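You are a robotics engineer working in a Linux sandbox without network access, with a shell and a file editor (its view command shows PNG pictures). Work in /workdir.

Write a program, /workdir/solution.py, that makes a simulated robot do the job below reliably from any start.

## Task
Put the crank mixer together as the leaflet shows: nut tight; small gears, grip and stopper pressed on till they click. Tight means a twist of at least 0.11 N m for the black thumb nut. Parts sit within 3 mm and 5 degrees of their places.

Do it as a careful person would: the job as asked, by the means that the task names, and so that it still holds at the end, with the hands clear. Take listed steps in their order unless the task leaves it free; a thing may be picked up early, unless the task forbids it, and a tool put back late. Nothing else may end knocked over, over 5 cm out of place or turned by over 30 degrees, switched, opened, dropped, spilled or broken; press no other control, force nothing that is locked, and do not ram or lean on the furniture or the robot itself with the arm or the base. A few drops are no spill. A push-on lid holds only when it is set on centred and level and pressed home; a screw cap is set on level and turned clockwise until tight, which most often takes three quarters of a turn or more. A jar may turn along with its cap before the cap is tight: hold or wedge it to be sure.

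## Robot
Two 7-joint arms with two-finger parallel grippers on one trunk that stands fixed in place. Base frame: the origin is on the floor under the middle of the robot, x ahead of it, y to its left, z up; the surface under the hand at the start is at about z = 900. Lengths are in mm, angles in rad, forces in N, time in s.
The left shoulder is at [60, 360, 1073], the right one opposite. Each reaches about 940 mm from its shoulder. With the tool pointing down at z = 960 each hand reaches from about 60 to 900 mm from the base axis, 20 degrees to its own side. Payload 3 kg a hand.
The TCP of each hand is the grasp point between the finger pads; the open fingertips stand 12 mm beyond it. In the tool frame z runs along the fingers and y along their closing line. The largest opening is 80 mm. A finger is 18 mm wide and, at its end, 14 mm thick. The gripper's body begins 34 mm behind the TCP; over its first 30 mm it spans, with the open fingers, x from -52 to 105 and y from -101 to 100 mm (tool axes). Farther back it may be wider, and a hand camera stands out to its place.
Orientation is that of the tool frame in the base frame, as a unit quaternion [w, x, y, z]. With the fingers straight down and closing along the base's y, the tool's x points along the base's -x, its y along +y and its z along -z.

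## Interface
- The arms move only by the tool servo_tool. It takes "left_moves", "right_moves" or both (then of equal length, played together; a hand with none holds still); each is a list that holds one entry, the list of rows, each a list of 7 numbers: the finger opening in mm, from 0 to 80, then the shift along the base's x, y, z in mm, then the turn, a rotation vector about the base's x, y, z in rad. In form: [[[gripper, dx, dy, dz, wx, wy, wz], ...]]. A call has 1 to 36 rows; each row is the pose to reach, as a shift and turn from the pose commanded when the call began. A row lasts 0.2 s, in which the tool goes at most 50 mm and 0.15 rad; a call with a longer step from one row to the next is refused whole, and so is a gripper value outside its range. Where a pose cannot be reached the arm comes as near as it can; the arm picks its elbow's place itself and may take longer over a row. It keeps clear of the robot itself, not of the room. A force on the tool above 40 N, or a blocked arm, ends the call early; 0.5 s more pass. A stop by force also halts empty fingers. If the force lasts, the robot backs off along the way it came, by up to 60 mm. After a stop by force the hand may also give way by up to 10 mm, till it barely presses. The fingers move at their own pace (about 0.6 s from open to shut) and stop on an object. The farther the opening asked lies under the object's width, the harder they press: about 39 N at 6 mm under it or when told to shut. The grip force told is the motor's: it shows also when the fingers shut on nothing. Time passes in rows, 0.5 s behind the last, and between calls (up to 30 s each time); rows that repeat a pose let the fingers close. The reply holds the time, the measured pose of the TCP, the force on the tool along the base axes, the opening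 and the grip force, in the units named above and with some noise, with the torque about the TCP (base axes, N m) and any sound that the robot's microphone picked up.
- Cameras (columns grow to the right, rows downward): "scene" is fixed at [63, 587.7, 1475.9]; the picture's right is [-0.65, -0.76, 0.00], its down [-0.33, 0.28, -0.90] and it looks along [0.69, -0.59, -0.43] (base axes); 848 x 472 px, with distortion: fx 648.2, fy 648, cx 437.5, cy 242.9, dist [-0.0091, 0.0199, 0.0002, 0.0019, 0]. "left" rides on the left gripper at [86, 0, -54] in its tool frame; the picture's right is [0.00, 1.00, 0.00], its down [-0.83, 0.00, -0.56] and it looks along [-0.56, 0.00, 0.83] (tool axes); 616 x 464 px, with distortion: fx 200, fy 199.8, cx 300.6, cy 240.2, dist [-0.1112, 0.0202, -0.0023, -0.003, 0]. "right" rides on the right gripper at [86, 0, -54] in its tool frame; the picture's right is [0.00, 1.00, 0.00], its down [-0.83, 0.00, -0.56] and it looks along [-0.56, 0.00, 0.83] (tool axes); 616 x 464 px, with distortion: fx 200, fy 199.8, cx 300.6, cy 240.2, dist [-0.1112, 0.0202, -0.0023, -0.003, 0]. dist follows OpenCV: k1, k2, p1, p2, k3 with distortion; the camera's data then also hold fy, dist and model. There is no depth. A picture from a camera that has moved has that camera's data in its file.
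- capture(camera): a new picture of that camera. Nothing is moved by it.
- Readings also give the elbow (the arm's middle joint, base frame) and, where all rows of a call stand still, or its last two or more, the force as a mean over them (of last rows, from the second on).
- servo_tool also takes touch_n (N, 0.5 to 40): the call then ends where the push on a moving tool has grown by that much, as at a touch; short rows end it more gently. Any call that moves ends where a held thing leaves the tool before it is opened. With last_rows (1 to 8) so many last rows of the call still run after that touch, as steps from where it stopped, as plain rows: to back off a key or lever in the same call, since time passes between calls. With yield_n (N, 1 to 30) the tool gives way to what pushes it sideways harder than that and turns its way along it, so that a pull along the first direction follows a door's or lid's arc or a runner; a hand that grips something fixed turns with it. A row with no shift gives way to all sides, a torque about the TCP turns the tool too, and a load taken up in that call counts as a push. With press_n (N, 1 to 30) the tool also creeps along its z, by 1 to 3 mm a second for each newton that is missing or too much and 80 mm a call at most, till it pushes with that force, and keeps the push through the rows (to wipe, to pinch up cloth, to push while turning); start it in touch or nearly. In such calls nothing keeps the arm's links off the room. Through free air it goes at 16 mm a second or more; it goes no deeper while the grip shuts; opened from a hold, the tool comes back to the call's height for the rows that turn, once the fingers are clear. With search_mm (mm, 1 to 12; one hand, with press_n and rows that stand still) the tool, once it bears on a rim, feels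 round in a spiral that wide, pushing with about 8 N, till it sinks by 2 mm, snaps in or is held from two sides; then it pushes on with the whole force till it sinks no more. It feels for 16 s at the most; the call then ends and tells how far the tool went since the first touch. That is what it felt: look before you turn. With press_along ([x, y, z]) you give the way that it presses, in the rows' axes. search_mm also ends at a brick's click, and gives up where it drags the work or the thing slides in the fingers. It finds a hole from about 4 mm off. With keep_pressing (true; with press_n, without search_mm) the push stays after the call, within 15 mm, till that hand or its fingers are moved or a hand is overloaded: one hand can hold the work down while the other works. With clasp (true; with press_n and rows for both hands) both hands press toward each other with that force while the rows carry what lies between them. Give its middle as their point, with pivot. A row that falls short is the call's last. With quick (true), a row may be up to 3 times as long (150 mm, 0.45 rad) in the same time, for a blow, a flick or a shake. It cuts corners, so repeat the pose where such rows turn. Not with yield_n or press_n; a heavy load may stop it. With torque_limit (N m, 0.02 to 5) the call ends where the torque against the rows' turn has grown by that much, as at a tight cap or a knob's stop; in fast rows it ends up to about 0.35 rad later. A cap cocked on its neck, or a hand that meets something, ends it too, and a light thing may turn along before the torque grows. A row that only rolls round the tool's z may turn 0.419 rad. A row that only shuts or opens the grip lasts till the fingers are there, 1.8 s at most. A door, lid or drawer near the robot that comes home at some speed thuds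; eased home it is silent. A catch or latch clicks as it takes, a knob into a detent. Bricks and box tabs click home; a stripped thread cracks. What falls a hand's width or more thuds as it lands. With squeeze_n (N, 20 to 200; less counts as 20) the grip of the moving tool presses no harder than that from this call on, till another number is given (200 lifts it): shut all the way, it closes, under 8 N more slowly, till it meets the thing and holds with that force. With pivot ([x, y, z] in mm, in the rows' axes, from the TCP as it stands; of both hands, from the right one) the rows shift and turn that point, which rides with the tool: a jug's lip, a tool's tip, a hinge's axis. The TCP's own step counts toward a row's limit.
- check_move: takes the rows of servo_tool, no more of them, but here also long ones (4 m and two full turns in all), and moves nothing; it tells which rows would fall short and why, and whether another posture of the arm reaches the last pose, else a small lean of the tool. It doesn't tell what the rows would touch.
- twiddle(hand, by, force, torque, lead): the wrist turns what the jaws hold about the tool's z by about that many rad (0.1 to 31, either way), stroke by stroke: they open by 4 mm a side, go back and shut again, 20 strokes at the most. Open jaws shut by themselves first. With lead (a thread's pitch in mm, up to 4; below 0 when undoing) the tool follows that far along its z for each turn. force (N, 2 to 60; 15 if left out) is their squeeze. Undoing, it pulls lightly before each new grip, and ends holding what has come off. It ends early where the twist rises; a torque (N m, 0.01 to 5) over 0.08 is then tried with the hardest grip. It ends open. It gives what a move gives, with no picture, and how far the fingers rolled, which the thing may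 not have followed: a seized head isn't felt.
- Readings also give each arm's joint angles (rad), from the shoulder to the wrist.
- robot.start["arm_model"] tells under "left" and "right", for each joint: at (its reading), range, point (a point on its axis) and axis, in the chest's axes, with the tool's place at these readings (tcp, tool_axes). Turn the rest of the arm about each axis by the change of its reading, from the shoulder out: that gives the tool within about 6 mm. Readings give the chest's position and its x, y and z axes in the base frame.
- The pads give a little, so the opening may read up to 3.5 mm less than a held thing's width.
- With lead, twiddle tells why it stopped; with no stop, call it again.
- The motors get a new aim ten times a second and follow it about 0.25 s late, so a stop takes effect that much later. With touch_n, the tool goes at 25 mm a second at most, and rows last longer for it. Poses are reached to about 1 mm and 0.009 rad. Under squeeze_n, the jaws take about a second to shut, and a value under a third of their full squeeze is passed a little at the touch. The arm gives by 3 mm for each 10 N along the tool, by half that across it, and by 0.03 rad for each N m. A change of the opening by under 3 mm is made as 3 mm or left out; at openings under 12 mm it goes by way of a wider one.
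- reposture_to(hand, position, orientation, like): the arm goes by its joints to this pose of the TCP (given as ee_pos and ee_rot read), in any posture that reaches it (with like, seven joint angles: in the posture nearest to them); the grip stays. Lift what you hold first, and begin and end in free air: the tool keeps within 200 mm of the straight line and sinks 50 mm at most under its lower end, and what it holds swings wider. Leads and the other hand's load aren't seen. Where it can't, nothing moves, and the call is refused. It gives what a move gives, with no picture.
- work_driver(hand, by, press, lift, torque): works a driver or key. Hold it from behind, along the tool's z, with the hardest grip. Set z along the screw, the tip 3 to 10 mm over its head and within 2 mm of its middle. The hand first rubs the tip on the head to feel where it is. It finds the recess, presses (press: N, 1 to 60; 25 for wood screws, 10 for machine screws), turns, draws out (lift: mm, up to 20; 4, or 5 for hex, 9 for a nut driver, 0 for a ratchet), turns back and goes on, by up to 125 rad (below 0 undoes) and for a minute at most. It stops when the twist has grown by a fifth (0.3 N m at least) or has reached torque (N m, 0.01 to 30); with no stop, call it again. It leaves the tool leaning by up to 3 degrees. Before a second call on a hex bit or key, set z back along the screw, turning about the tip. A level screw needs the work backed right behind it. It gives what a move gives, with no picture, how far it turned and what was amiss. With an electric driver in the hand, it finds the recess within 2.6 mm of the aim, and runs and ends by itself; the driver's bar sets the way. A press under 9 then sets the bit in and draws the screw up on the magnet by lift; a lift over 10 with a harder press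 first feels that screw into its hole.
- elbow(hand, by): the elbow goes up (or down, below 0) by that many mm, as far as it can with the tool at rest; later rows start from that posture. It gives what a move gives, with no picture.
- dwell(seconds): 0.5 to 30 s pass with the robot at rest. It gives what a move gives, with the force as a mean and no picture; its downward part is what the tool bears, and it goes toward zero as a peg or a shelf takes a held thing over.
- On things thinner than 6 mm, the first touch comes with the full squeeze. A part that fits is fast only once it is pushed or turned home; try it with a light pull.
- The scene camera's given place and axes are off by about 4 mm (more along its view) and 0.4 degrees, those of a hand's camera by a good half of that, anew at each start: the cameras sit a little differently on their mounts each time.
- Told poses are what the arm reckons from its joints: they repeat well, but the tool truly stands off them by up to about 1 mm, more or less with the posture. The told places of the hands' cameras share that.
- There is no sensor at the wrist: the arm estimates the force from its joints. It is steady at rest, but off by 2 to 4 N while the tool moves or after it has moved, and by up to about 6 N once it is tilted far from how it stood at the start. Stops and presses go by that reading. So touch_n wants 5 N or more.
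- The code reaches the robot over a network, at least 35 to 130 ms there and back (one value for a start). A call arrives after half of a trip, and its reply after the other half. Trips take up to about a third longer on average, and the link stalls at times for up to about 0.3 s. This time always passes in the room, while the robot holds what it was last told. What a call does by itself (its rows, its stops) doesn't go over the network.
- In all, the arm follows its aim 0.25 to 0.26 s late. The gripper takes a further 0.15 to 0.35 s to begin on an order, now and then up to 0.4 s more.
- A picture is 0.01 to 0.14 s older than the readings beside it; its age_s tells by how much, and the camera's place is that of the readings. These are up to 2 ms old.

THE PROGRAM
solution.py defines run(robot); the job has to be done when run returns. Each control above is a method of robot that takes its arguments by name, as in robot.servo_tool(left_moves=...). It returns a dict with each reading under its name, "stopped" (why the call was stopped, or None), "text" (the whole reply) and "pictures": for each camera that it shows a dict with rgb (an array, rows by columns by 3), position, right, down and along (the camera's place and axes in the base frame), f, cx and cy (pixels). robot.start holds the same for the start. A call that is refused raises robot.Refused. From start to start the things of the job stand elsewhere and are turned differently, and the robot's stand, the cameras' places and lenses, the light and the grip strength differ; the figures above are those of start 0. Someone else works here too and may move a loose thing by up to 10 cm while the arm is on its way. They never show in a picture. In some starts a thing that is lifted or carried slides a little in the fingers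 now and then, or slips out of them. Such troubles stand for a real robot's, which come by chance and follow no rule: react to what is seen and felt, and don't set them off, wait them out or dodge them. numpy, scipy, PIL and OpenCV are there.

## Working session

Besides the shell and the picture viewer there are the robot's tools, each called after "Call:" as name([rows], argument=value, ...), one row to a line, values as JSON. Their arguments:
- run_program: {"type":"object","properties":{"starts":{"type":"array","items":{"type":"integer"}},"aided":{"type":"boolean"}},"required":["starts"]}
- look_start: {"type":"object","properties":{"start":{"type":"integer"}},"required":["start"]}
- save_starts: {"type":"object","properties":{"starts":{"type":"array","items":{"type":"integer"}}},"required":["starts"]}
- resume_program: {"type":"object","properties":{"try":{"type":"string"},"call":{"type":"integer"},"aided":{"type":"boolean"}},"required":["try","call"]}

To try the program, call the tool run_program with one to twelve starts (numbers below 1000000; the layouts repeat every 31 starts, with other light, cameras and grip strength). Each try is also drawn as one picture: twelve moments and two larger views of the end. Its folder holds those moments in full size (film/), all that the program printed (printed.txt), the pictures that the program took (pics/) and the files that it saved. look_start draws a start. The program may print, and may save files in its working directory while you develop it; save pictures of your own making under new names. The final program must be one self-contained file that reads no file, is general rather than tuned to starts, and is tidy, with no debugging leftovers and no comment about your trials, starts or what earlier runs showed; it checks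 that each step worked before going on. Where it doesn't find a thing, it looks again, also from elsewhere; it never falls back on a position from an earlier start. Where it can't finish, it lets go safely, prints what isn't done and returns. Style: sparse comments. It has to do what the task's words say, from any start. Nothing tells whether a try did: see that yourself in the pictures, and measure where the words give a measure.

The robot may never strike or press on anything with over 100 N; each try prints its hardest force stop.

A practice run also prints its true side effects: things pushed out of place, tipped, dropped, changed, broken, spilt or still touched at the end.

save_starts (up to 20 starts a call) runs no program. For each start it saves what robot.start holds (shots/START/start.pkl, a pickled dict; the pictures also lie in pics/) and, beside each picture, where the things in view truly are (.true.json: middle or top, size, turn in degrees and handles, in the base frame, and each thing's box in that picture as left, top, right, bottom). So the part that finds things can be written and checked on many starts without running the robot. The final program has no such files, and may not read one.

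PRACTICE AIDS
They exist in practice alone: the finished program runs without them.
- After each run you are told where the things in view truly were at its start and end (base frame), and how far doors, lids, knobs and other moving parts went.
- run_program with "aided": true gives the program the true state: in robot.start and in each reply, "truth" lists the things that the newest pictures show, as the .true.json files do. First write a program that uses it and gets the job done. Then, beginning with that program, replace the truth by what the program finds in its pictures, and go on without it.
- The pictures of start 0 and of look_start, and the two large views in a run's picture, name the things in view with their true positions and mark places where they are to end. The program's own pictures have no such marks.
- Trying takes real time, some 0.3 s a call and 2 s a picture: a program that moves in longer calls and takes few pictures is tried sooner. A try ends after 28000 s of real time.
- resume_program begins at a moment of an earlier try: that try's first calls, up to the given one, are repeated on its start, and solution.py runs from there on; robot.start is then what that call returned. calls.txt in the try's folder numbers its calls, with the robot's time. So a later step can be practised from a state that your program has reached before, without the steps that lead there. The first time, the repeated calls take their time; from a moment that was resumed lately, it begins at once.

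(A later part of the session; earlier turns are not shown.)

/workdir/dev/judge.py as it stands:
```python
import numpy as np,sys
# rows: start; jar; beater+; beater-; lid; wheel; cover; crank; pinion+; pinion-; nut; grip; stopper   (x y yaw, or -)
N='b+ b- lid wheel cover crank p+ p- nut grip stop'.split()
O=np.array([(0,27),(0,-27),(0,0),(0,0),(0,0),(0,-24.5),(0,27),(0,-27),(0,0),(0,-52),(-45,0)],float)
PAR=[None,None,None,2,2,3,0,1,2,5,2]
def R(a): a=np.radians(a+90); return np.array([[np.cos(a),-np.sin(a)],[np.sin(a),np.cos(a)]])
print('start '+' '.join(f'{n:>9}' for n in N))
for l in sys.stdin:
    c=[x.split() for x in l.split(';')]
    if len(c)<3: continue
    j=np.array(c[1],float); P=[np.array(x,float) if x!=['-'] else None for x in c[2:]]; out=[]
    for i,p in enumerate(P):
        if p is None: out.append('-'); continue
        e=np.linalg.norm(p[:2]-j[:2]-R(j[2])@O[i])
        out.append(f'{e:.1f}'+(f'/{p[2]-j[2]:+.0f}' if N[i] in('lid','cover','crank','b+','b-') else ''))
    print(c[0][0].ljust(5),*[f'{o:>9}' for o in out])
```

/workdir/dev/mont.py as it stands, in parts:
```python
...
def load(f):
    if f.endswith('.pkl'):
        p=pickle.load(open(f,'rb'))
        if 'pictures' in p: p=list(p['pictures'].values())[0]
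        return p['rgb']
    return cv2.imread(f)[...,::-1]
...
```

Call:
run_program(starts=[195,196,197,198,199,200,201,202,203,204,205,206])

```text
start 195: the program ran to its end; ended at 607 s after 350 calls; force stops 0; side effects: none; picture: runs/050_start195/film.png
truly, at the start (base frame, mm): mixer jar middle [660.0, 40.0, 1010.0], turned -90.0 degrees; wire beater middle [785.0, 165.0, 1013.0], turned -90.0 degrees; wire beater middle [700.0, 165.0, 1013.0], turned -90.0 degrees; geared lid middle [730.0, 315.0, 991.0], turned -90.0 degrees; large yellow gear middle [590.0, 200.0, 979.0], turned -90.0 degrees; gear cover middle [755.0, -120.0, 973.0], turned -90.0 degrees; white crank middle [615.0, -119.0, 976.0], turned -90.0 degrees; small red gear middle [590.0, 355.0, 970.0], turned -90.0 degrees; small red gear middle [590.0, 290.0, 970.0], turned -90.0 degrees; black thumb nut middle [615.0, -230.0, 972.0], turned -90.0 degrees; red crank grip middle [755.0, -230.0, 980.0], turned -90.0 degrees; teal stopper middle [685.0, -295.0, 974.0], turned -90.0 degrees; pastry board middle [685.0, 40.0, 942.0], turned -90.0 degrees; kitchen scale tare button middle [664.0, 465.0, 919.0], slid to -0.0 (shut 0.0, open 2.0)
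truly, at the end (base frame, mm): mixer jar middle [661.0, 40.0, 1010.0], turned -91.0 degrees; wire beater middle [661.0, 67.0, 1023.0], turned -91.0 degrees; wire beater middle [661.0, 13.0, 1023.0], turned -91.0 degrees; geared lid middle [660.0, 39.0, 1076.0], turned -91.0 degrees; gear cover middle [661.0, 39.0, 1070.0], turned -91.0 degrees; white crank middle [659.0, 15.0, 1091.0], turned -91.0 degrees; black thumb nut middle [660.0, 39.0, 1100.0], turned -90.0 degrees; red crank grip middle [659.0, -13.0, 1103.0], turned -105.0 degrees; teal stopper middle [615.0, 40.0, 1065.0], turned -90.0 degrees; kitchen scale middle [750.0, 520.0, 909.0], turned -90.0 degrees; silicone spatula middle [590.0, 720.0, 906.0], turned -90.0 degrees
truly, parts that move: kitchen scale tare button slides from 0 (shut) to 2 (open) mm: -0 at the start, -0 to -0 on the way, -0 at the end; dial turns from 0 (shut) to 355 (open) degrees: 0 at the start, 0 to 0 on the way, 0 at the end
grip: it slipped out of the fingers
The mixer is assembled.

start 196: the program ran to its end; ended at 584 s after 345 calls; force stops 0; side effects: none; picture: runs/050_start196/film.png
truly, at the start (base frame, mm): mixer jar middle [660.0, -10.0, 1010.0], turned -90.0 degrees; wire beater middle [785.0, 115.0, 1013.0], turned -90.0 degrees; wire beater middle [700.0, 115.0, 1013.0], turned -90.0 degrees; geared lid middle [730.0, 265.0, 991.0], turned -90.0 degrees; large yellow gear middle [590.0, 150.0, 979.0], turned -90.0 degrees; gear cover middle [755.0, -170.0, 973.0], turned -90.0 degrees; white crank middle [615.0, -169.0, 976.0], turned -90.0 degrees; small red gear middle [590.0, 305.0, 970.0], turned -90.0 degrees; small red gear middle [590.0, 240.0, 970.0], turned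 -90.0 degrees; black thumb nut middle [615.0, -280.0, 972.0], turned -90.0 degrees; red crank grip middle [755.0, -280.0, 980.0], turned -90.0 degrees; teal stopper middle [685.0, -345.0, 974.0], turned -90.0 degrees; kitchen scale tare button middle [664.0, 415.0, 919.0], slid to -0.0 (shut 0.0, open 2.0); pastry board middle [685.0, -10.0, 942.0], turned -90.0 degrees
truly, at the end (base frame, mm): mixer jar middle [663.0, -11.0, 1010.0], turned -94.0 degrees; wire beater middle [665.0, 16.0, 1023.0], turned -96.0 degrees; wire beater middle [661.0, -38.0, 1023.0], turned -95.0 degrees; geared lid middle [662.0, -11.0, 1076.0], turned -93.0 degrees; gear cover middle [662.0, -10.0, 1070.0], turned -94.0 degrees; white crank middle [660.0, -35.0, 1091.0], turned -94.0 degrees; black thumb nut middle [662.0, -11.0, 1100.0], turned -92.0 degrees; red crank grip middle [658.0, -63.0, 1103.0], turned -93.0 degrees; teal stopper middle [617.0, -8.0, 1065.0], turned -99.0 degrees; kitchen scale tare button middle [664.0, 415.0, 919.0], slid to -0.0 (shut 0.0, open 2.0); silicone spatula middle [590.0, 670.0, 906.0], turned -90.0 degrees; kitchen scale middle [750.0, 470.0, 909.0], turned -90.0 degrees
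truly, parts that move: kitchen scale tare button slides from 0 (shut) to 2 (open) mm: -0 at the start, -0 to -0 on the way, -0 at the end; dial turns from 0 (shut) to 355 (open) degrees: 0 at the start, 0 to 0 on the way, 0 at the end
grip: it has been moved
grip: it has been moved
The mixer is assembled.

start 197: the program ran to its end; ended at 575 s after 343 calls; force stops 0; side effects: none; picture: runs/050_start197/film.png
truly, at the start (base frame, mm): mixer jar middle [660.0, -60.0, 1010.0], turned -90.0 degrees; wire beater middle [785.0, 65.0, 1013.0], turned -90.0 degrees; wire beater middle [700.0, 65.0, 1013.0], turned -90.0 degrees; geared lid middle [730.0, 215.0, 991.0], turned -90.0 degrees; large yellow gear middle [590.0, 100.0, 979.0], turned -90.0 degrees; gear cover middle [755.0, -220.0, 973.0], turned -90.0 degrees; white crank middle [615.0, -219.0, 976.0], turned -90.0 degrees; small red gear middle [590.0, 255.0, 970.0], turned -90.0 degrees; small red gear middle [590.0, 190.0, 970.0], turned -90.0 degrees; black thumb nut middle [615.0, -330.0, 972.0], turned -90.0 degrees; red crank grip middle [755.0, -330.0, 980.0], turned -90.0 degrees; teal stopper middle [685.0, -395.0, 974.0], turned -90.0 degrees; pastry board middle [685.0, -60.0, 942.0], turned -90.0 degrees; kitchen scale tare button middle [664.0, 365.0, 919.0], slid to -0.0 (shut 0.0, open 2.0); dial middle [890.0, 250.0, 948.0], turned to 0.0 degrees (shut 0.0, open 355.0); kitchen timer middle [890.0, 250.0, 917.0], turned -90.0 degrees
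truly, at the end (base frame, mm): mixer jar middle [660.0, -60.0, 1010.0], turned -91.0 degrees; wire beater middle [661.0, -33.0, 1023.0], turned -91.0 degrees; wire beater middle [660.0, -88.0, 1023.0], turned -92.0 degrees; geared lid middle [660.0, -61.0, 1076.0], turned -91.0 degrees; large yellow gear middle [660.0, -61.0, 1076.0], turned -91.0 degrees; gear cover middle [660.0, -61.0, 1070.0], turned -91.0 degrees; white crank middle [659.0, -85.0, 1091.0], turned -91.0 degrees; small red gear middle [661.0, -34.0, 1068.0], turned -91.0 degrees; small red gear middle [660.0, -88.0, 1068.0], turned -92.0 degrees; black thumb nut middle [660.0, -61.0, 1100.0], turned -91.0 degrees; red crank grip middle [658.0, -113.0, 1103.0], turned -94.0 degrees; teal stopper middle [615.0, -60.0, 1065.0], turned -90.0 degrees; kitchen scale tare button middle [664.0, 365.0, 919.0], slid to -0.0 (shut 0.0, open 2.0); silicone spatula middle [590.0, 620.0, 906.0], turned -90.0 degrees; kitchen scale middle [750.0, 420.0, 909.0], turned -90.0 degrees
truly, parts that move: kitchen scale tare button slides from 0 (shut) to 2 (open) mm: -0 at the start, -0 to -0 on the way, -0 at the end; dial turns from 0 (shut) to 355 (open) degrees: 0 at the start, 0 to 0 on the way, 0 at the end
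cover: it has been moved
The mixer is assembled.

start 198: the program ran to its end; ended at 586 s after 340 calls; force stops 0; side effects: none; picture: runs/050_start198/film.png
truly, at the start (base frame, mm): mixer jar middle [710.0, -10.0, 1010.0], turned -90.0 degrees; wire beater middle [835.0, 115.0, 1013.0], turned -90.0 degrees; wire beater middle [750.0, 115.0, 1013.0], turned -90.0 degrees; geared lid middle [780.0, 265.0, 991.0], turned -90.0 degrees; large yellow gear middle [640.0, 150.0, 979.0], turned -90.0 degrees; gear cover middle [805.0, -170.0, 973.0], turned -90.0 degrees; white crank middle [665.0, -169.0, 976.0], turned -90.0 degrees; small red gear middle [640.0, 305.0, 970.0], turned -90.0 degrees; small red gear middle [640.0, 240.0, 970.0], turned -90.0 degrees; black thumb nut middle [665.0, -280.0, 972.0], turned -90.0 degrees; red crank grip middle [805.0, -280.0, 980.0], turned -90.0 degrees; teal stopper middle [735.0, -345.0, 974.0], turned -90.0 degrees; kitchen scale tare button middle [714.0, 415.0, 919.0], slid to -0.0 (shut 0.0, open 2.0)
truly, at the end (base frame, mm): mixer jar middle [692.0, -2.0, 1010.0], turned -94.0 degrees; wire beater middle [693.0, 25.0, 1022.0], turned 175.0 degrees; wire beater middle [690.0, -29.0, 1022.0], turned -95.0 degrees; geared lid middle [692.0, -3.0, 1076.0], turned -93.0 degrees; gear cover middle [692.0, -3.0, 1070.0], turned -92.0 degrees; white crank middle [691.0, -27.0, 1091.0], turned -93.0 degrees; black thumb nut middle [692.0, -3.0, 1100.0], turned -118.0 degrees; red crank grip middle [689.0, -56.0, 1103.0], turned -90.0 degrees; teal stopper middle [648.0, 0.0, 1065.0], turned -89.0 degrees; silicone spatula middle [640.0, 670.0, 906.0], turned -90.0 degrees; kitchen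 scale middle [800.0, 470.0, 909.0], turned -90.0 degrees
truly, parts that move: kitchen scale tare button slides from 0 (shut) to 2 (open) mm: -0 at the start, -0 to -0 on the way, -0 at the end; dial turns from 0 (shut) to 355 (open) degrees: 0 at the start, 0 to 0 on the way, 0 at the end
The mixer is assembled.

start 199: the program ran to its end; ended at 575 s after 340 calls; force stops 0; side effects: none; picture: runs/050_start199/film.png
truly, at the start (base frame, mm): mixer jar middle [660.0, 90.0, 1010.0], turned -90.0 degrees; wire beater middle [785.0, 215.0, 1013.0], turned -90.0 degrees; wire beater middle [700.0, 215.0, 1013.0], turned -90.0 degrees; geared lid middle [730.0, 365.0, 991.0], turned -90.0 degrees; large yellow gear middle [590.0, 250.0, 979.0], turned -90.0 degrees; gear cover middle [755.0, -70.0, 973.0], turned -90.0 degrees; white crank middle [615.0, -69.0, 976.0], turned -90.0 degrees; small red gear middle [590.0, 405.0, 970.0], turned -90.0 degrees; small red gear middle [590.0, 340.0, 970.0], turned -90.0 degrees; black thumb nut middle [615.0, -180.0, 972.0], turned -90.0 degrees; red crank grip middle [755.0, -180.0, 980.0], turned -90.0 degrees; teal stopper middle [685.0, -245.0, 974.0], turned -90.0 degrees
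truly, at the end (base frame, mm): mixer jar middle [652.0, 81.0, 1010.0], turned -92.0 degrees; wire beater middle [653.0, 109.0, 1022.0], turned -93.0 degrees; wire beater middle [652.0, 54.0, 1022.0], turned -93.0 degrees; geared lid middle [652.0, 82.0, 1076.0], turned -93.0 degrees; large yellow gear middle [652.0, 82.0, 1076.0], turned -91.0 degrees; gear cover middle [652.0, 82.0, 1070.0], turned -92.0 degrees; white crank middle [652.0, 57.0, 1091.0], turned -91.0 degrees; small red gear middle [653.0, 109.0, 1068.0], turned -92.0 degrees; small red gear middle [652.0, 55.0, 1068.0], turned -94.0 degrees; black thumb nut middle [652.0, 82.0, 1100.0], turned -93.0 degrees; red crank grip middle [651.0, 29.0, 1103.0], turned -92.0 degrees; teal stopper middle [607.0, 84.0, 1065.0], turned -90.0 degrees; pastry board middle [685.0, 90.0, 942.0], turned -90.0 degrees; kitchen scale middle [750.0, 570.0, 909.0], turned -90.0 degrees
truly, parts that move: dial turns from 0 (shut) to 355 (open) degrees: 0 at the start, 0 to 0 on the way, 0 at the end; kitchen scale tare button slides from 0 (shut) to 2 (open) mm: -0 at the start, -0 to -0 on the way, -0 at the end
The mixer is assembled.

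start 200: the program ran to its end; ended at 569 s after 339 calls; force stops 0; side effects: none; picture: runs/050_start200/film.png
truly, at the start (base frame, mm): mixer jar middle [710.0, -60.0, 1010.0], turned -90.0 degrees; wire beater middle [835.0, 65.0, 1013.0], turned -90.0 degrees; wire beater middle [750.0, 65.0, 1013.0], turned -90.0 degrees; geared lid middle [780.0, 215.0, 991.0], turned -90.0 degrees; large yellow gear middle [640.0, 100.0, 979.0], turned -90.0 degrees; gear cover middle [805.0, -220.0, 973.0], turned -90.0 degrees; white crank middle [665.0, -219.0, 976.0], turned -90.0 degrees; small red gear middle [640.0, 255.0, 970.0], turned -90.0 degrees; small red gear middle [640.0, 190.0, 970.0], turned -90.0 degrees; black thumb nut middle [665.0, -330.0, 972.0], turned -90.0 degrees; red crank grip middle [805.0, -330.0, 980.0], turned -90.0 degrees; teal stopper middle [735.0, -395.0, 974.0], turned -90.0 degrees; pastry board middle [735.0, -60.0, 942.0], turned -90.0 degrees
truly, at the end (base frame, mm): mixer jar middle [669.0, -33.0, 1010.0], turned -91.0 degrees; wire beater middle [670.0, -6.0, 1023.0], turned 178.0 degrees; geared lid middle [670.0, -33.0, 1076.0], turned -92.0 degrees; gear cover middle [670.0, -33.0, 1070.0], turned -91.0 degrees; white crank middle [669.0, -57.0, 1091.0], turned -91.0 degrees; black thumb nut middle [670.0, -33.0, 1100.0], turned -92.0 degrees; red crank grip middle [669.0, -86.0, 1103.0], turned -90.0 degrees; teal stopper middle [625.0, -32.0, 1065.0], turned -90.0 degrees; kitchen scale tare button middle [714.0, 365.0, 919.0], slid to -0.0 (shut 0.0, open 2.0); silicone spatula middle [640.0, 620.0, 906.0], turned -90.0 degrees; kitchen scale middle [800.0, 420.0, 909.0], turned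 -90.0 degrees
truly, parts that move: kitchen scale tare button slides from 0 (shut) to 2 (open) mm: -0 at the start, -0 to -0 on the way, -0 at the end; dial turns from 0 (shut) to 355 (open) degrees: 0 at the start, 0 to 0 on the way, 0 at the end
The mixer is assembled.

start 201: the program ran to its end; ended at 578 s after 333 calls; force stops 0; side effects: none; picture: runs/050_start201/film.png
truly, at the start (base frame, mm): mixer jar middle [660.0, 40.0, 1010.0], turned -90.0 degrees; wire beater middle [785.0, 165.0, 1013.0], turned -90.0 degrees; wire beater middle [700.0, 165.0, 1013.0], turned -90.0 degrees; geared lid middle [730.0, 315.0, 991.0], turned -90.0 degrees; large yellow gear middle [590.0, 200.0, 979.0], turned -90.0 degrees; gear cover middle [755.0, -120.0, 973.0], turned -90.0 degrees; white crank middle [615.0, -119.0, 976.0], turned -90.0 degrees; small red gear middle [590.0, 355.0, 970.0], turned -90.0 degrees; small red gear middle [590.0, 290.0, 970.0], turned -90.0 degrees; black thumb nut middle [615.0, -230.0, 972.0], turned -90.0 degrees; red crank grip middle [755.0, -230.0, 980.0], turned -90.0 degrees; teal stopper middle [685.0, -295.0, 974.0], turned -90.0 degrees; pastry board middle [685.0, 40.0, 942.0], turned -90.0 degrees; kitchen scale tare button middle [664.0, 465.0, 919.0], slid to -0.0 (shut 0.0, open 2.0)
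truly, at the end (base frame, mm): mixer jar middle [661.0, 40.0, 1010.0], turned -91.0 degrees; wire beater middle [662.0, 67.0, 1022.0], turned -92.0 degrees; wire beater middle [661.0, 13.0, 1023.0], turned -93.0 degrees; geared lid middle [660.0, 41.0, 1076.0], turned -92.0 degrees; large yellow gear middle [660.0, 40.0, 1076.0], turned -92.0 degrees; gear cover middle [660.0, 41.0, 1070.0], turned -91.0 degrees; white crank middle [660.0, 16.0, 1091.0], turned -91.0 degrees; small red gear middle [662.0, 67.0, 1068.0], turned -92.0 degrees; small red gear middle [660.0, 13.0, 1068.0], turned -91.0 degrees; black thumb nut middle [660.0, 41.0, 1100.0], turned -92.0 degrees; red crank grip middle [660.0, -12.0, 1103.0], turned -93.0 degrees; teal stopper middle [615.0, 42.0, 1065.0], turned -90.0 degrees; kitchen scale middle [750.0, 520.0, 909.0], turned -90.0 degrees; silicone spatula middle [590.0, 720.0, 906.0], turned -90.0 degrees
truly, parts that move: kitchen scale tare button slides from 0 (shut) to 2 (open) mm: -0 at the start, -0 to -0 on the way, -0 at the end; dial turns from 0 (shut) to 355 (open) degrees: 0 at the start, 0 to 0 on the way, 0 at the end
The mixer is assembled.

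start 202: the program ran to its end; ended at 756 s after 418 calls; force stops 0; side effects: none; picture: runs/050_start202/film.png
truly, at the start (base frame, mm): mixer jar middle [660.0, -60.0, 1010.0], turned -90.0 degrees; wire beater middle [785.0, 65.0, 1013.0], turned -90.0 degrees; wire beater middle [700.0, 65.0, 1013.0], turned -90.0 degrees; geared lid middle [730.0, 215.0, 991.0], turned -90.0 degrees; large yellow gear middle [590.0, 100.0, 979.0], turned -90.0 degrees; gear cover middle [755.0, -220.0, 973.0], turned -90.0 degrees; white crank middle [615.0, -219.0, 976.0], turned -90.0 degrees; small red gear middle [590.0, 255.0, 970.0], turned -90.0 degrees; small red gear middle [590.0, 190.0, 970.0], turned -90.0 degrees; black thumb nut middle [615.0, -330.0, 972.0], turned -90.0 degrees; red crank grip middle [755.0, -330.0, 980.0], turned -90.0 degrees; teal stopper middle [685.0, -395.0, 974.0], turned -90.0 degrees; pastry board middle [685.0, -60.0, 942.0], turned -90.0 degrees
truly, at the end (base frame, mm): mixer jar middle [661.0, -62.0, 1010.0], turned -96.0 degrees; wire beater middle [663.0, -36.0, 1022.0], turned -97.0 degrees; wire beater middle [658.0, -89.0, 1023.0], turned -98.0 degrees; geared lid middle [661.0, -63.0, 1076.0], turned -95.0 degrees; gear cover middle [661.0, -63.0, 1070.0], turned -95.0 degrees; white crank middle [659.0, -87.0, 1091.0], turned -95.0 degrees; black thumb nut middle [661.0, -63.0, 1100.0], turned -95.0 degrees; red crank grip middle [657.0, -115.0, 1103.0], turned -93.0 degrees; teal stopper middle [616.0, -59.0, 1065.0], turned -90.0 degrees; kitchen scale tare button middle [664.0, 365.0, 919.0], slid to -0.0 (shut 0.0, open 2.0); silicone spatula middle [590.0, 620.0, 906.0], turned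 -90.0 degrees; kitchen scale middle [750.0, 420.0, 909.0], turned -90.0 degrees
truly, parts that move: kitchen scale tare button slides from 0 (shut) to 2 (open) mm: -0 at the start, -0 to -0 on the way, -0 at the end; dial turns from 0 (shut) to 355 (open) degrees: 0 at the start, 0 to 0 on the way, 0 at the end
small gear: it slipped out of the fingers
small gear: it has been moved
The mixer is assembled.

start 203: the program ran to its end; ended at 690 s after 371 calls; force stops 0; side effects: none; picture: runs/050_start203/film.png
truly, at the start (base frame, mm): mixer jar middle [660.0, 90.0, 1010.0], turned -90.0 degrees; wire beater middle [785.0, 215.0, 1013.0], turned -90.0 degrees; wire beater middle [700.0, 215.0, 1013.0], turned -90.0 degrees; geared lid middle [730.0, 365.0, 991.0], turned -90.0 degrees; large yellow gear middle [590.0, 250.0, 979.0], turned -90.0 degrees; gear cover middle [755.0, -70.0, 973.0], turned -90.0 degrees; white crank middle [615.0, -69.0, 976.0], turned -90.0 degrees; small red gear middle [590.0, 405.0, 970.0], turned -90.0 degrees; small red gear middle [590.0, 340.0, 970.0], turned -90.0 degrees; black thumb nut middle [615.0, -180.0, 972.0], turned -90.0 degrees; red crank grip middle [755.0, -180.0, 980.0], turned -90.0 degrees; teal stopper middle [685.0, -245.0, 974.0], turned -90.0 degrees
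truly, at the end (base frame, mm): mixer jar middle [652.0, 81.0, 1010.0], turned -95.0 degrees; wire beater middle [655.0, 108.0, 1023.0], turned -96.0 degrees; wire beater middle [650.0, 54.0, 1023.0], turned -95.0 degrees; geared lid middle [653.0, 81.0, 1076.0], turned -95.0 degrees; gear cover middle [653.0, 82.0, 1070.0], turned -94.0 degrees; white crank middle [651.0, 58.0, 1091.0], turned -94.0 degrees; black thumb nut middle [653.0, 81.0, 1100.0], turned -94.0 degrees; red crank grip middle [649.0, 29.0, 1103.0], turned -97.0 degrees; teal stopper middle [608.0, 85.0, 1065.0], turned -90.0 degrees; kitchen scale tare button middle [664.0, 515.0, 919.0], slid to -0.0 (shut 0.0, open 2.0); pastry board middle [685.0, 90.0, 942.0], turned -90.0 degrees; kitchen scale middle [750.0, 570.0, 909.0], turned -90.0 degrees
truly, parts that move: kitchen scale tare button slides from 0 (shut) to 2 (open) mm: -0 at the start, -0 to -0 on the way, -0 at the end; dial turns from 0 (shut) to 355 (open) degrees: 0 at the start, 0 to 0 on the way, 0 at the end
lid: it slipped out of the fingers
grip: it slipped out of the fingers
The mixer is assembled.

start 204: the program ran to its end; ended at 802 s after 403 calls; force stops 0; side effects: none; picture: runs/050_start204/film.png
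truly, at the start (base frame, mm): mixer jar middle [660.0, 40.0, 1010.0], turned -90.0 degrees; wire beater middle [785.0, 165.0, 1013.0], turned -90.0 degrees; wire beater middle [700.0, 165.0, 1013.0], turned -90.0 degrees; geared lid middle [730.0, 315.0, 991.0], turned -90.0 degrees; large yellow gear middle [590.0, 200.0, 979.0], turned -90.0 degrees; gear cover middle [755.0, -120.0, 973.0], turned -90.0 degrees; white crank middle [615.0, -119.0, 976.0], turned -90.0 degrees; small red gear middle [590.0, 355.0, 970.0], turned -90.0 degrees; small red gear middle [590.0, 290.0, 970.0], turned -90.0 degrees; black thumb nut middle [615.0, -230.0, 972.0], turned -90.0 degrees; red crank grip middle [755.0, -230.0, 980.0], turned -90.0 degrees; teal stopper middle [685.0, -295.0, 974.0], turned -90.0 degrees; pastry board middle [685.0, 40.0, 942.0], turned -90.0 degrees; kitchen scale tare button middle [664.0, 465.0, 919.0], slid to -0.0 (shut 0.0, open 2.0); dial middle [890.0, 350.0, 948.0], turned to 0.0 degrees (shut 0.0, open 355.0)
truly, at the end (base frame, mm): mixer jar middle [662.0, 40.0, 1010.0], turned -94.0 degrees; wire beater middle [664.0, 67.0, 1023.0], turned -95.0 degrees; wire beater middle [660.0, 13.0, 1022.0], turned -95.0 degrees; geared lid middle [662.0, 40.0, 1076.0], turned -95.0 degrees; large yellow gear middle [662.0, 39.0, 1076.0], turned -90.0 degrees; gear cover middle [662.0, 40.0, 1070.0], turned -94.0 degrees; white crank middle [660.0, 15.0, 1091.0], turned -93.0 degrees; small red gear middle [664.0, 67.0, 1068.0], turned -84.0 degrees; small red gear middle [660.0, 13.0, 1068.0], turned -61.0 degrees; black thumb nut middle [662.0, 40.0, 1100.0], turned -107.0 degrees; teal stopper middle [617.0, 44.0, 1065.0], turned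 -90.0 degrees; kitchen scale middle [750.0, 520.0, 909.0], turned -90.0 degrees; silicone spatula middle [590.0, 720.0, 906.0], turned -90.0 degrees
truly, parts that move: kitchen scale tare button slides from 0 (shut) to 2 (open) mm: -0 at the start, -0 to -0 on the way, -0 at the end; dial turns from 0 (shut) to 355 (open) degrees: 0 at the start, 0 to 0 on the way, 0 at the end
beater: it slipped out of the fingers
small gear: it slipped out of the fingers
small gear: it slipped out of the fingers
small gear: it slipped out of the fingers
The mixer is assembled.

start 205: the program ran to its end; ended at 615 s after 353 calls; force stops 0; side effects: none; picture: runs/050_start205/film.png
truly, at the start (base frame, mm): mixer jar middle [660.0, 40.0, 1010.0], turned -90.0 degrees; wire beater middle [785.0, 165.0, 1013.0], turned -90.0 degrees; wire beater middle [700.0, 165.0, 1013.0], turned -90.0 degrees; geared lid middle [730.0, 315.0, 991.0], turned -90.0 degrees; large yellow gear middle [590.0, 200.0, 979.0], turned -90.0 degrees; gear cover middle [755.0, -120.0, 973.0], turned -90.0 degrees; white crank middle [615.0, -119.0, 976.0], turned -90.0 degrees; small red gear middle [590.0, 355.0, 970.0], turned -90.0 degrees; small red gear middle [590.0, 290.0, 970.0], turned -90.0 degrees; black thumb nut middle [615.0, -230.0, 972.0], turned -90.0 degrees; red crank grip middle [755.0, -230.0, 980.0], turned -90.0 degrees; teal stopper middle [685.0, -295.0, 974.0], turned -90.0 degrees; pastry board middle [685.0, 40.0, 942.0], turned -90.0 degrees; kitchen scale tare button middle [664.0, 465.0, 919.0], slid to -0.0 (shut 0.0, open 2.0)
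truly, at the end (base frame, mm): mixer jar middle [660.0, 39.0, 1010.0], turned -91.0 degrees; wire beater middle [660.0, 66.0, 1023.0], turned -93.0 degrees; wire beater middle [660.0, 12.0, 1023.0], turned -92.0 degrees; geared lid middle [659.0, 40.0, 1076.0], turned -91.0 degrees; large yellow gear middle [659.0, 40.0, 1076.0], turned -91.0 degrees; gear cover middle [659.0, 40.0, 1070.0], turned -90.0 degrees; white crank middle [659.0, 16.0, 1091.0], turned -90.0 degrees; small red gear middle [660.0, 66.0, 1068.0], turned -93.0 degrees; small red gear middle [659.0, 13.0, 1068.0], turned -92.0 degrees; black thumb nut middle [659.0, 40.0, 1100.0], turned -91.0 degrees; red crank grip middle [659.0, -12.0, 1103.0], turned -93.0 degrees; teal stopper middle [614.0, 40.0, 1065.0], turned -90.0 degrees; kitchen scale tare button middle [664.0, 465.0, 919.0], slid to -0.0 (shut 0.0, open 2.0); kitchen scale middle [750.0, 520.0, 909.0], turned -90.0 degrees; silicone spatula middle [590.0, 720.0, 906.0], turned -90.0 degrees
truly, parts that move: kitchen scale tare button slides from 0 (shut) to 2 (open) mm: -0 at the start, -0 to -0 on the way, -0 at the end; dial turns from 0 (shut) to 355 (open) degrees: 0 at the start, 0 to 0 on the way, 0 at the end
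lid: it slipped out of the fingers
The mixer is assembled.

start 206: the program ran to its end; ended at 578 s after 352 calls; force stops 0; side effects: none; picture: runs/050_start206/film.png
truly, at the start (base frame, mm): mixer jar middle [710.0, 40.0, 1010.0], turned -90.0 degrees; wire beater middle [835.0, 165.0, 1013.0], turned -90.0 degrees; wire beater middle [750.0, 165.0, 1013.0], turned -90.0 degrees; geared lid middle [780.0, 315.0, 991.0], turned -90.0 degrees; large yellow gear middle [640.0, 200.0, 979.0], turned -90.0 degrees; gear cover middle [805.0, -120.0, 973.0], turned -90.0 degrees; white crank middle [665.0, -119.0, 976.0], turned -90.0 degrees; small red gear middle [640.0, 355.0, 970.0], turned -90.0 degrees; small red gear middle [640.0, 290.0, 970.0], turned -90.0 degrees; black thumb nut middle [665.0, -230.0, 972.0], turned -90.0 degrees; red crank grip middle [805.0, -230.0, 980.0], turned -90.0 degrees; teal stopper middle [735.0, -295.0, 974.0], turned -90.0 degrees; pastry board middle [735.0, 40.0, 942.0], turned -90.0 degrees; kitchen scale tare button middle [714.0, 465.0, 919.0], slid to -0.0 (shut 0.0, open 2.0)
truly, at the end (base frame, mm): mixer jar middle [679.0, 35.0, 1010.0], turned -94.0 degrees; wire beater middle [681.0, 62.0, 1023.0], turned -94.0 degrees; wire beater middle [678.0, 8.0, 1023.0], turned -95.0 degrees; geared lid middle [680.0, 35.0, 1076.0], turned -93.0 degrees; gear cover middle [680.0, 35.0, 1070.0], turned -93.0 degrees; white crank middle [679.0, 11.0, 1091.0], turned -93.0 degrees; black thumb nut middle [680.0, 35.0, 1100.0], turned -94.0 degrees; red crank grip middle [677.0, -17.0, 1103.0], turned -91.0 degrees; teal stopper middle [636.0, 37.0, 1065.0], turned -89.0 degrees;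 kitchen scale tare button middle [714.0, 465.0, 919.0], slid to -0.0 (shut 0.0, open 2.0)
truly, parts that move: kitchen scale tare button slides from 0 (shut) to 2 (open) mm: -0 at the start, -0 to -0 on the way, -0 at the end; dial turns from 0 (shut) to 355 (open) degrees: 0 at the start, 0 to 0 on the way, 0 at the end
The mixer is assembled.
```

```bash
cd /workdir && python3 dev/judge.py <<'EOF'
195; 661 40 -91; 661 67 -91; 661 13 -91; 660 39 -91; -; 661 39 -91; 659 15 -91; -; -; 660 39; 659 -13; 615 40
196; 663 -11 -94; 665 16 -96; 661 -38 -95; 662 -11 -93; -; 662 -10 -94; 660 -35 -94; -; -; 662 -11; 658 -63; 617 -8
197; 660 -60 -91; 661 -33 -91; 660 -88 -92; 660 -61 -91; 660 -61; 660 -61 -91; 659 -85 -91; 661 -34; 660 -88; 660 -61; 658 -113; 615 -60
198; 692 -2 -94; 693 25 -95; 690 -29 -95; 692 -3 -93; -; 692 -3 -92; 691 -27 -93; -; -; 692 -3; 689 -56; 648 0
199; 652 81 -92; 653 109 -93; 652 54 -93; 652 82 -93; 652 82; 652 82 -92; 652 57 -91; 653 109; 652 55; 652 82; 651 29; 607 84
200; 669 -33 -91; 670 -6 -92; -; 670 -33 -92; -; 670 -33 -91; 669 -57 -91; -; -; 670 -33; 669 -86; 625 -32
201; 661 40 -91; 662 67 -92; 661 13 -93; 660 41 -92; 660 40; 660 41 -91; 660 16 -91; 662 67; 660 13; 660 41; 660 -12; 615 42
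202; 661 -62 -96; 663 -36 -97; 658 -89 -98; 661 -63 -95; -; 661 -63 -95; 659 -87 -95; -; -; 661 -63; 657 -115; 616 -59
203; 652 81 -95; 655 108 -96; 650 54 -95; 653 81 -95; -; 653 82 -94; 651 58 -94; -; -; 653 81; 649 29; 608 85
204; 662 40 -94; 664 67 -95; 660 13 -95; 662 40 -95; 662 39; 662 40 -94; 660 15 -93; 664 67; 660 13; 662 40; -; 617 44
205; 660 39 -91; 660 66 -93; 660 12 -92; 659 40 -91; 659 40; 659 40 -90; 659 16 -90; 660 66; 659 13; 659 40; 659 -12; 614 40
206; 679 35 -94; 681 62 -94; 678 8 -95; 680 35 -93; -; 680 35 -93; 679 11 -93; -; -; 680 35; 677 -17; 636 37
EOF
ls runs/050_start204 runs/050_start204/film; ls runs/050_start204/pics | tail -8; ls runs/050_start200/pics | tail -4; cat runs/050_start204/printed.txt; md5sum solution.py
```

```text
start        b+        b-       lid     wheel     cover     crank        p+        p-       nut      grip      stop
195      0.5/+0    0.5/+0    1.4/+0         -    1.0/+0    1.7/+0         -         -       1.4       1.5       1.3
196      0.1/-2    0.1/-1    1.0/+1         -    1.4/+0    1.4/+0         -         -       1.0       1.4       1.1
197      0.5/+0    1.1/-1    1.0/+0       1.0    1.0/+0    0.8/+0       1.1       1.1       1.0       1.5       0.8
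198      0.9/-1    0.1/-1    1.0/+1         -    1.0/+2    0.9/+1         -         -       1.0       2.2       1.4
199      1.0/-1    0.9/-1    1.0/-1       1.0    1.0/+0    1.0/+1       1.0       1.4       1.0       0.8       1.4
200      0.5/-1         -    1.0/-1         -    1.0/+0    0.7/+0         -         -       1.0       1.4       1.0
201      0.5/-1    0.5/-2    1.4/-1       1.0    1.4/+0    0.8/+0       0.5       0.5       1.4       0.1       1.6
202      1.2/-1    0.2/-2    1.0/+1         -    1.0/+1    0.8/+1         -         -       1.0       1.9       1.7
203      0.7/-1    0.4/+0    1.0/+0         -    1.4/+1    1.8/+1         -         -       1.0       1.5       0.8
204      0.1/-1    0.1/-1    0.0/-1       1.0    0.0/+0    0.6/+1       0.1       0.1       0.0         -       0.9
205      0.5/-2    0.5/-1    1.4/+0       1.4    1.4/+1    1.6/+1       0.5       1.1       1.4       1.0       1.0
206      0.1/+0    0.9/-1    1.0/+1         -    1.0/+1    1.8/+1         -         -       1.0       1.6       2.2
runs/050_start204:
calls.txt
film
film.png
pics
printed.txt
solution.py

runs/050_start204/film:
00_0s.png
01_31s.png
02_77s.png
03_106s.png
04_164s.png
05_209s.png
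06_267s.png
07_344s.png
08_440s.png
09_548s.png
10_647s.png
11_802s.png
428_right.json
428_right.png
433_right.json
433_right.png
440_right.json
440_right.png
442_right.json
442_right.png
378_left.json
378_left.png
380_left.json
380_left.png
beater: it slipped out of the fingers
small gear: it slipped out of the fingers
small gear: it slipped out of the fingers
small gear: it slipped out of the fingers
The mixer is assembled.
4438ffcb067e4261b2ad8a8979f8ea18  solution.py
```

View /workdir/runs/050_start204/film.png

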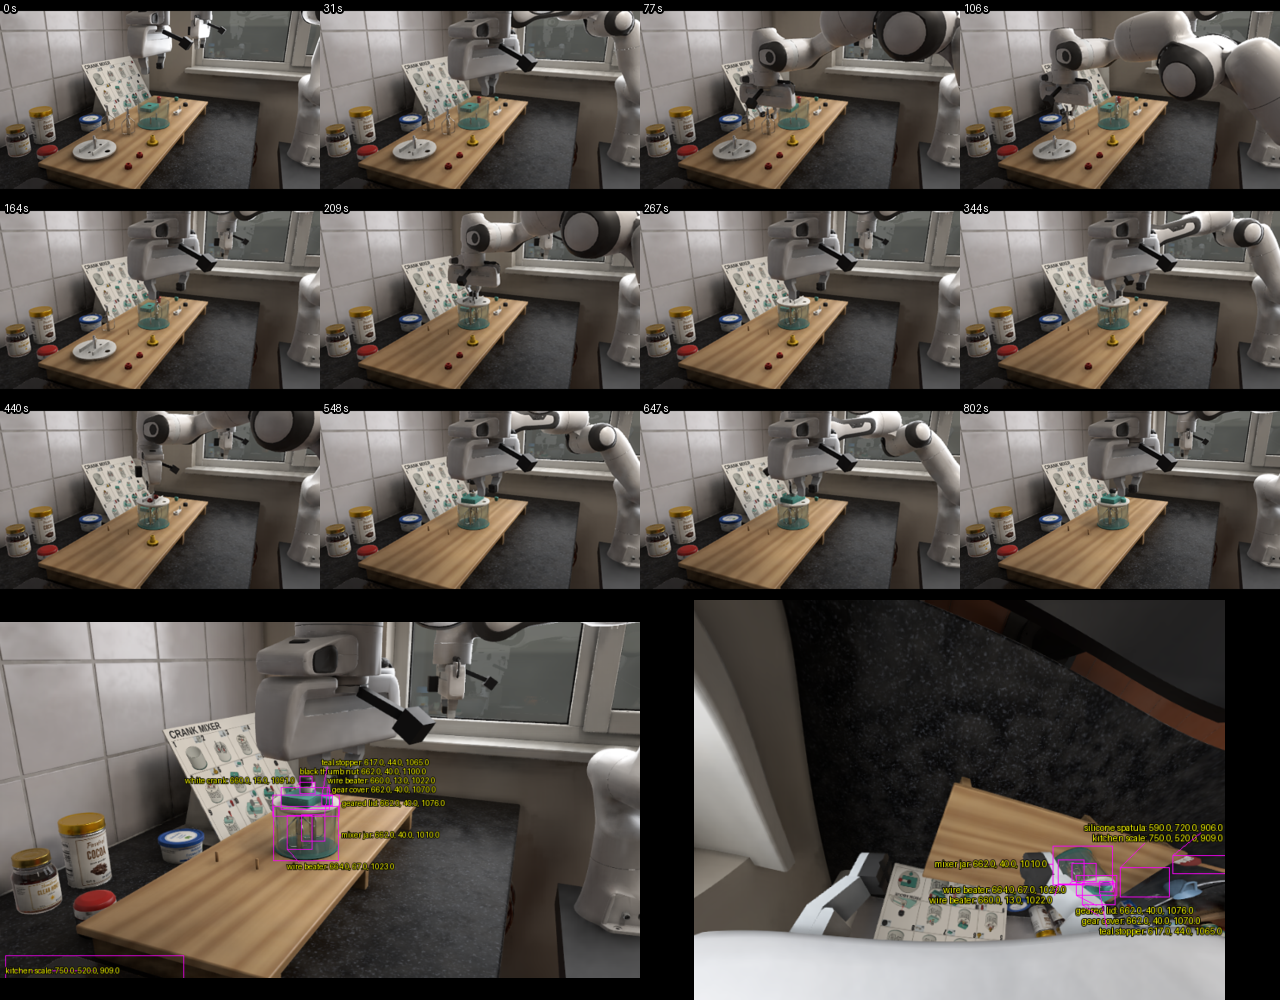

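```bash
cd /workdir && python3 - <<'EOF'
import cv2,glob,json,numpy as np
J={195:(661,40),196:(663,-11),197:(660,-60),198:(692,-2),199:(652,81),200:(669,-33),201:(661,40),202:(661,-62),203:(652,81),204:(662,40),205:(660,39),206:(679,35)}
ims=[]
for s,(x,y) in J.items():
    f=sorted(glob.glob(f'runs/050_start{s}/pics/*.png'))[-1]; c=json.load(open(f[:-3]+'json')); im=cv2.imread(f)
    q=(np.array([x,y,1050.])-c['position'])@np.array([c['right'],c['down'],c['along']]).T
    u,v=q[:2]/q[2]*c['f']+(c['cx'],c['cy']); k=2.0
    t=cv2.warpAffine(im,np.array([[-k,0,190+k*u],[0,-k,190+k*v]]),(380,380),flags=cv2.INTER_CUBIC)
    cv2.putText(t,str(s),(4,16),0,0.6,(0,255,255),2); ims.append(t)
cv2.imwrite('pics/end050.png',np.vstack([np.hstack(ims[i:i+4]) for i in (0,4,8)]))
EOF
```

```text
(no output)
```

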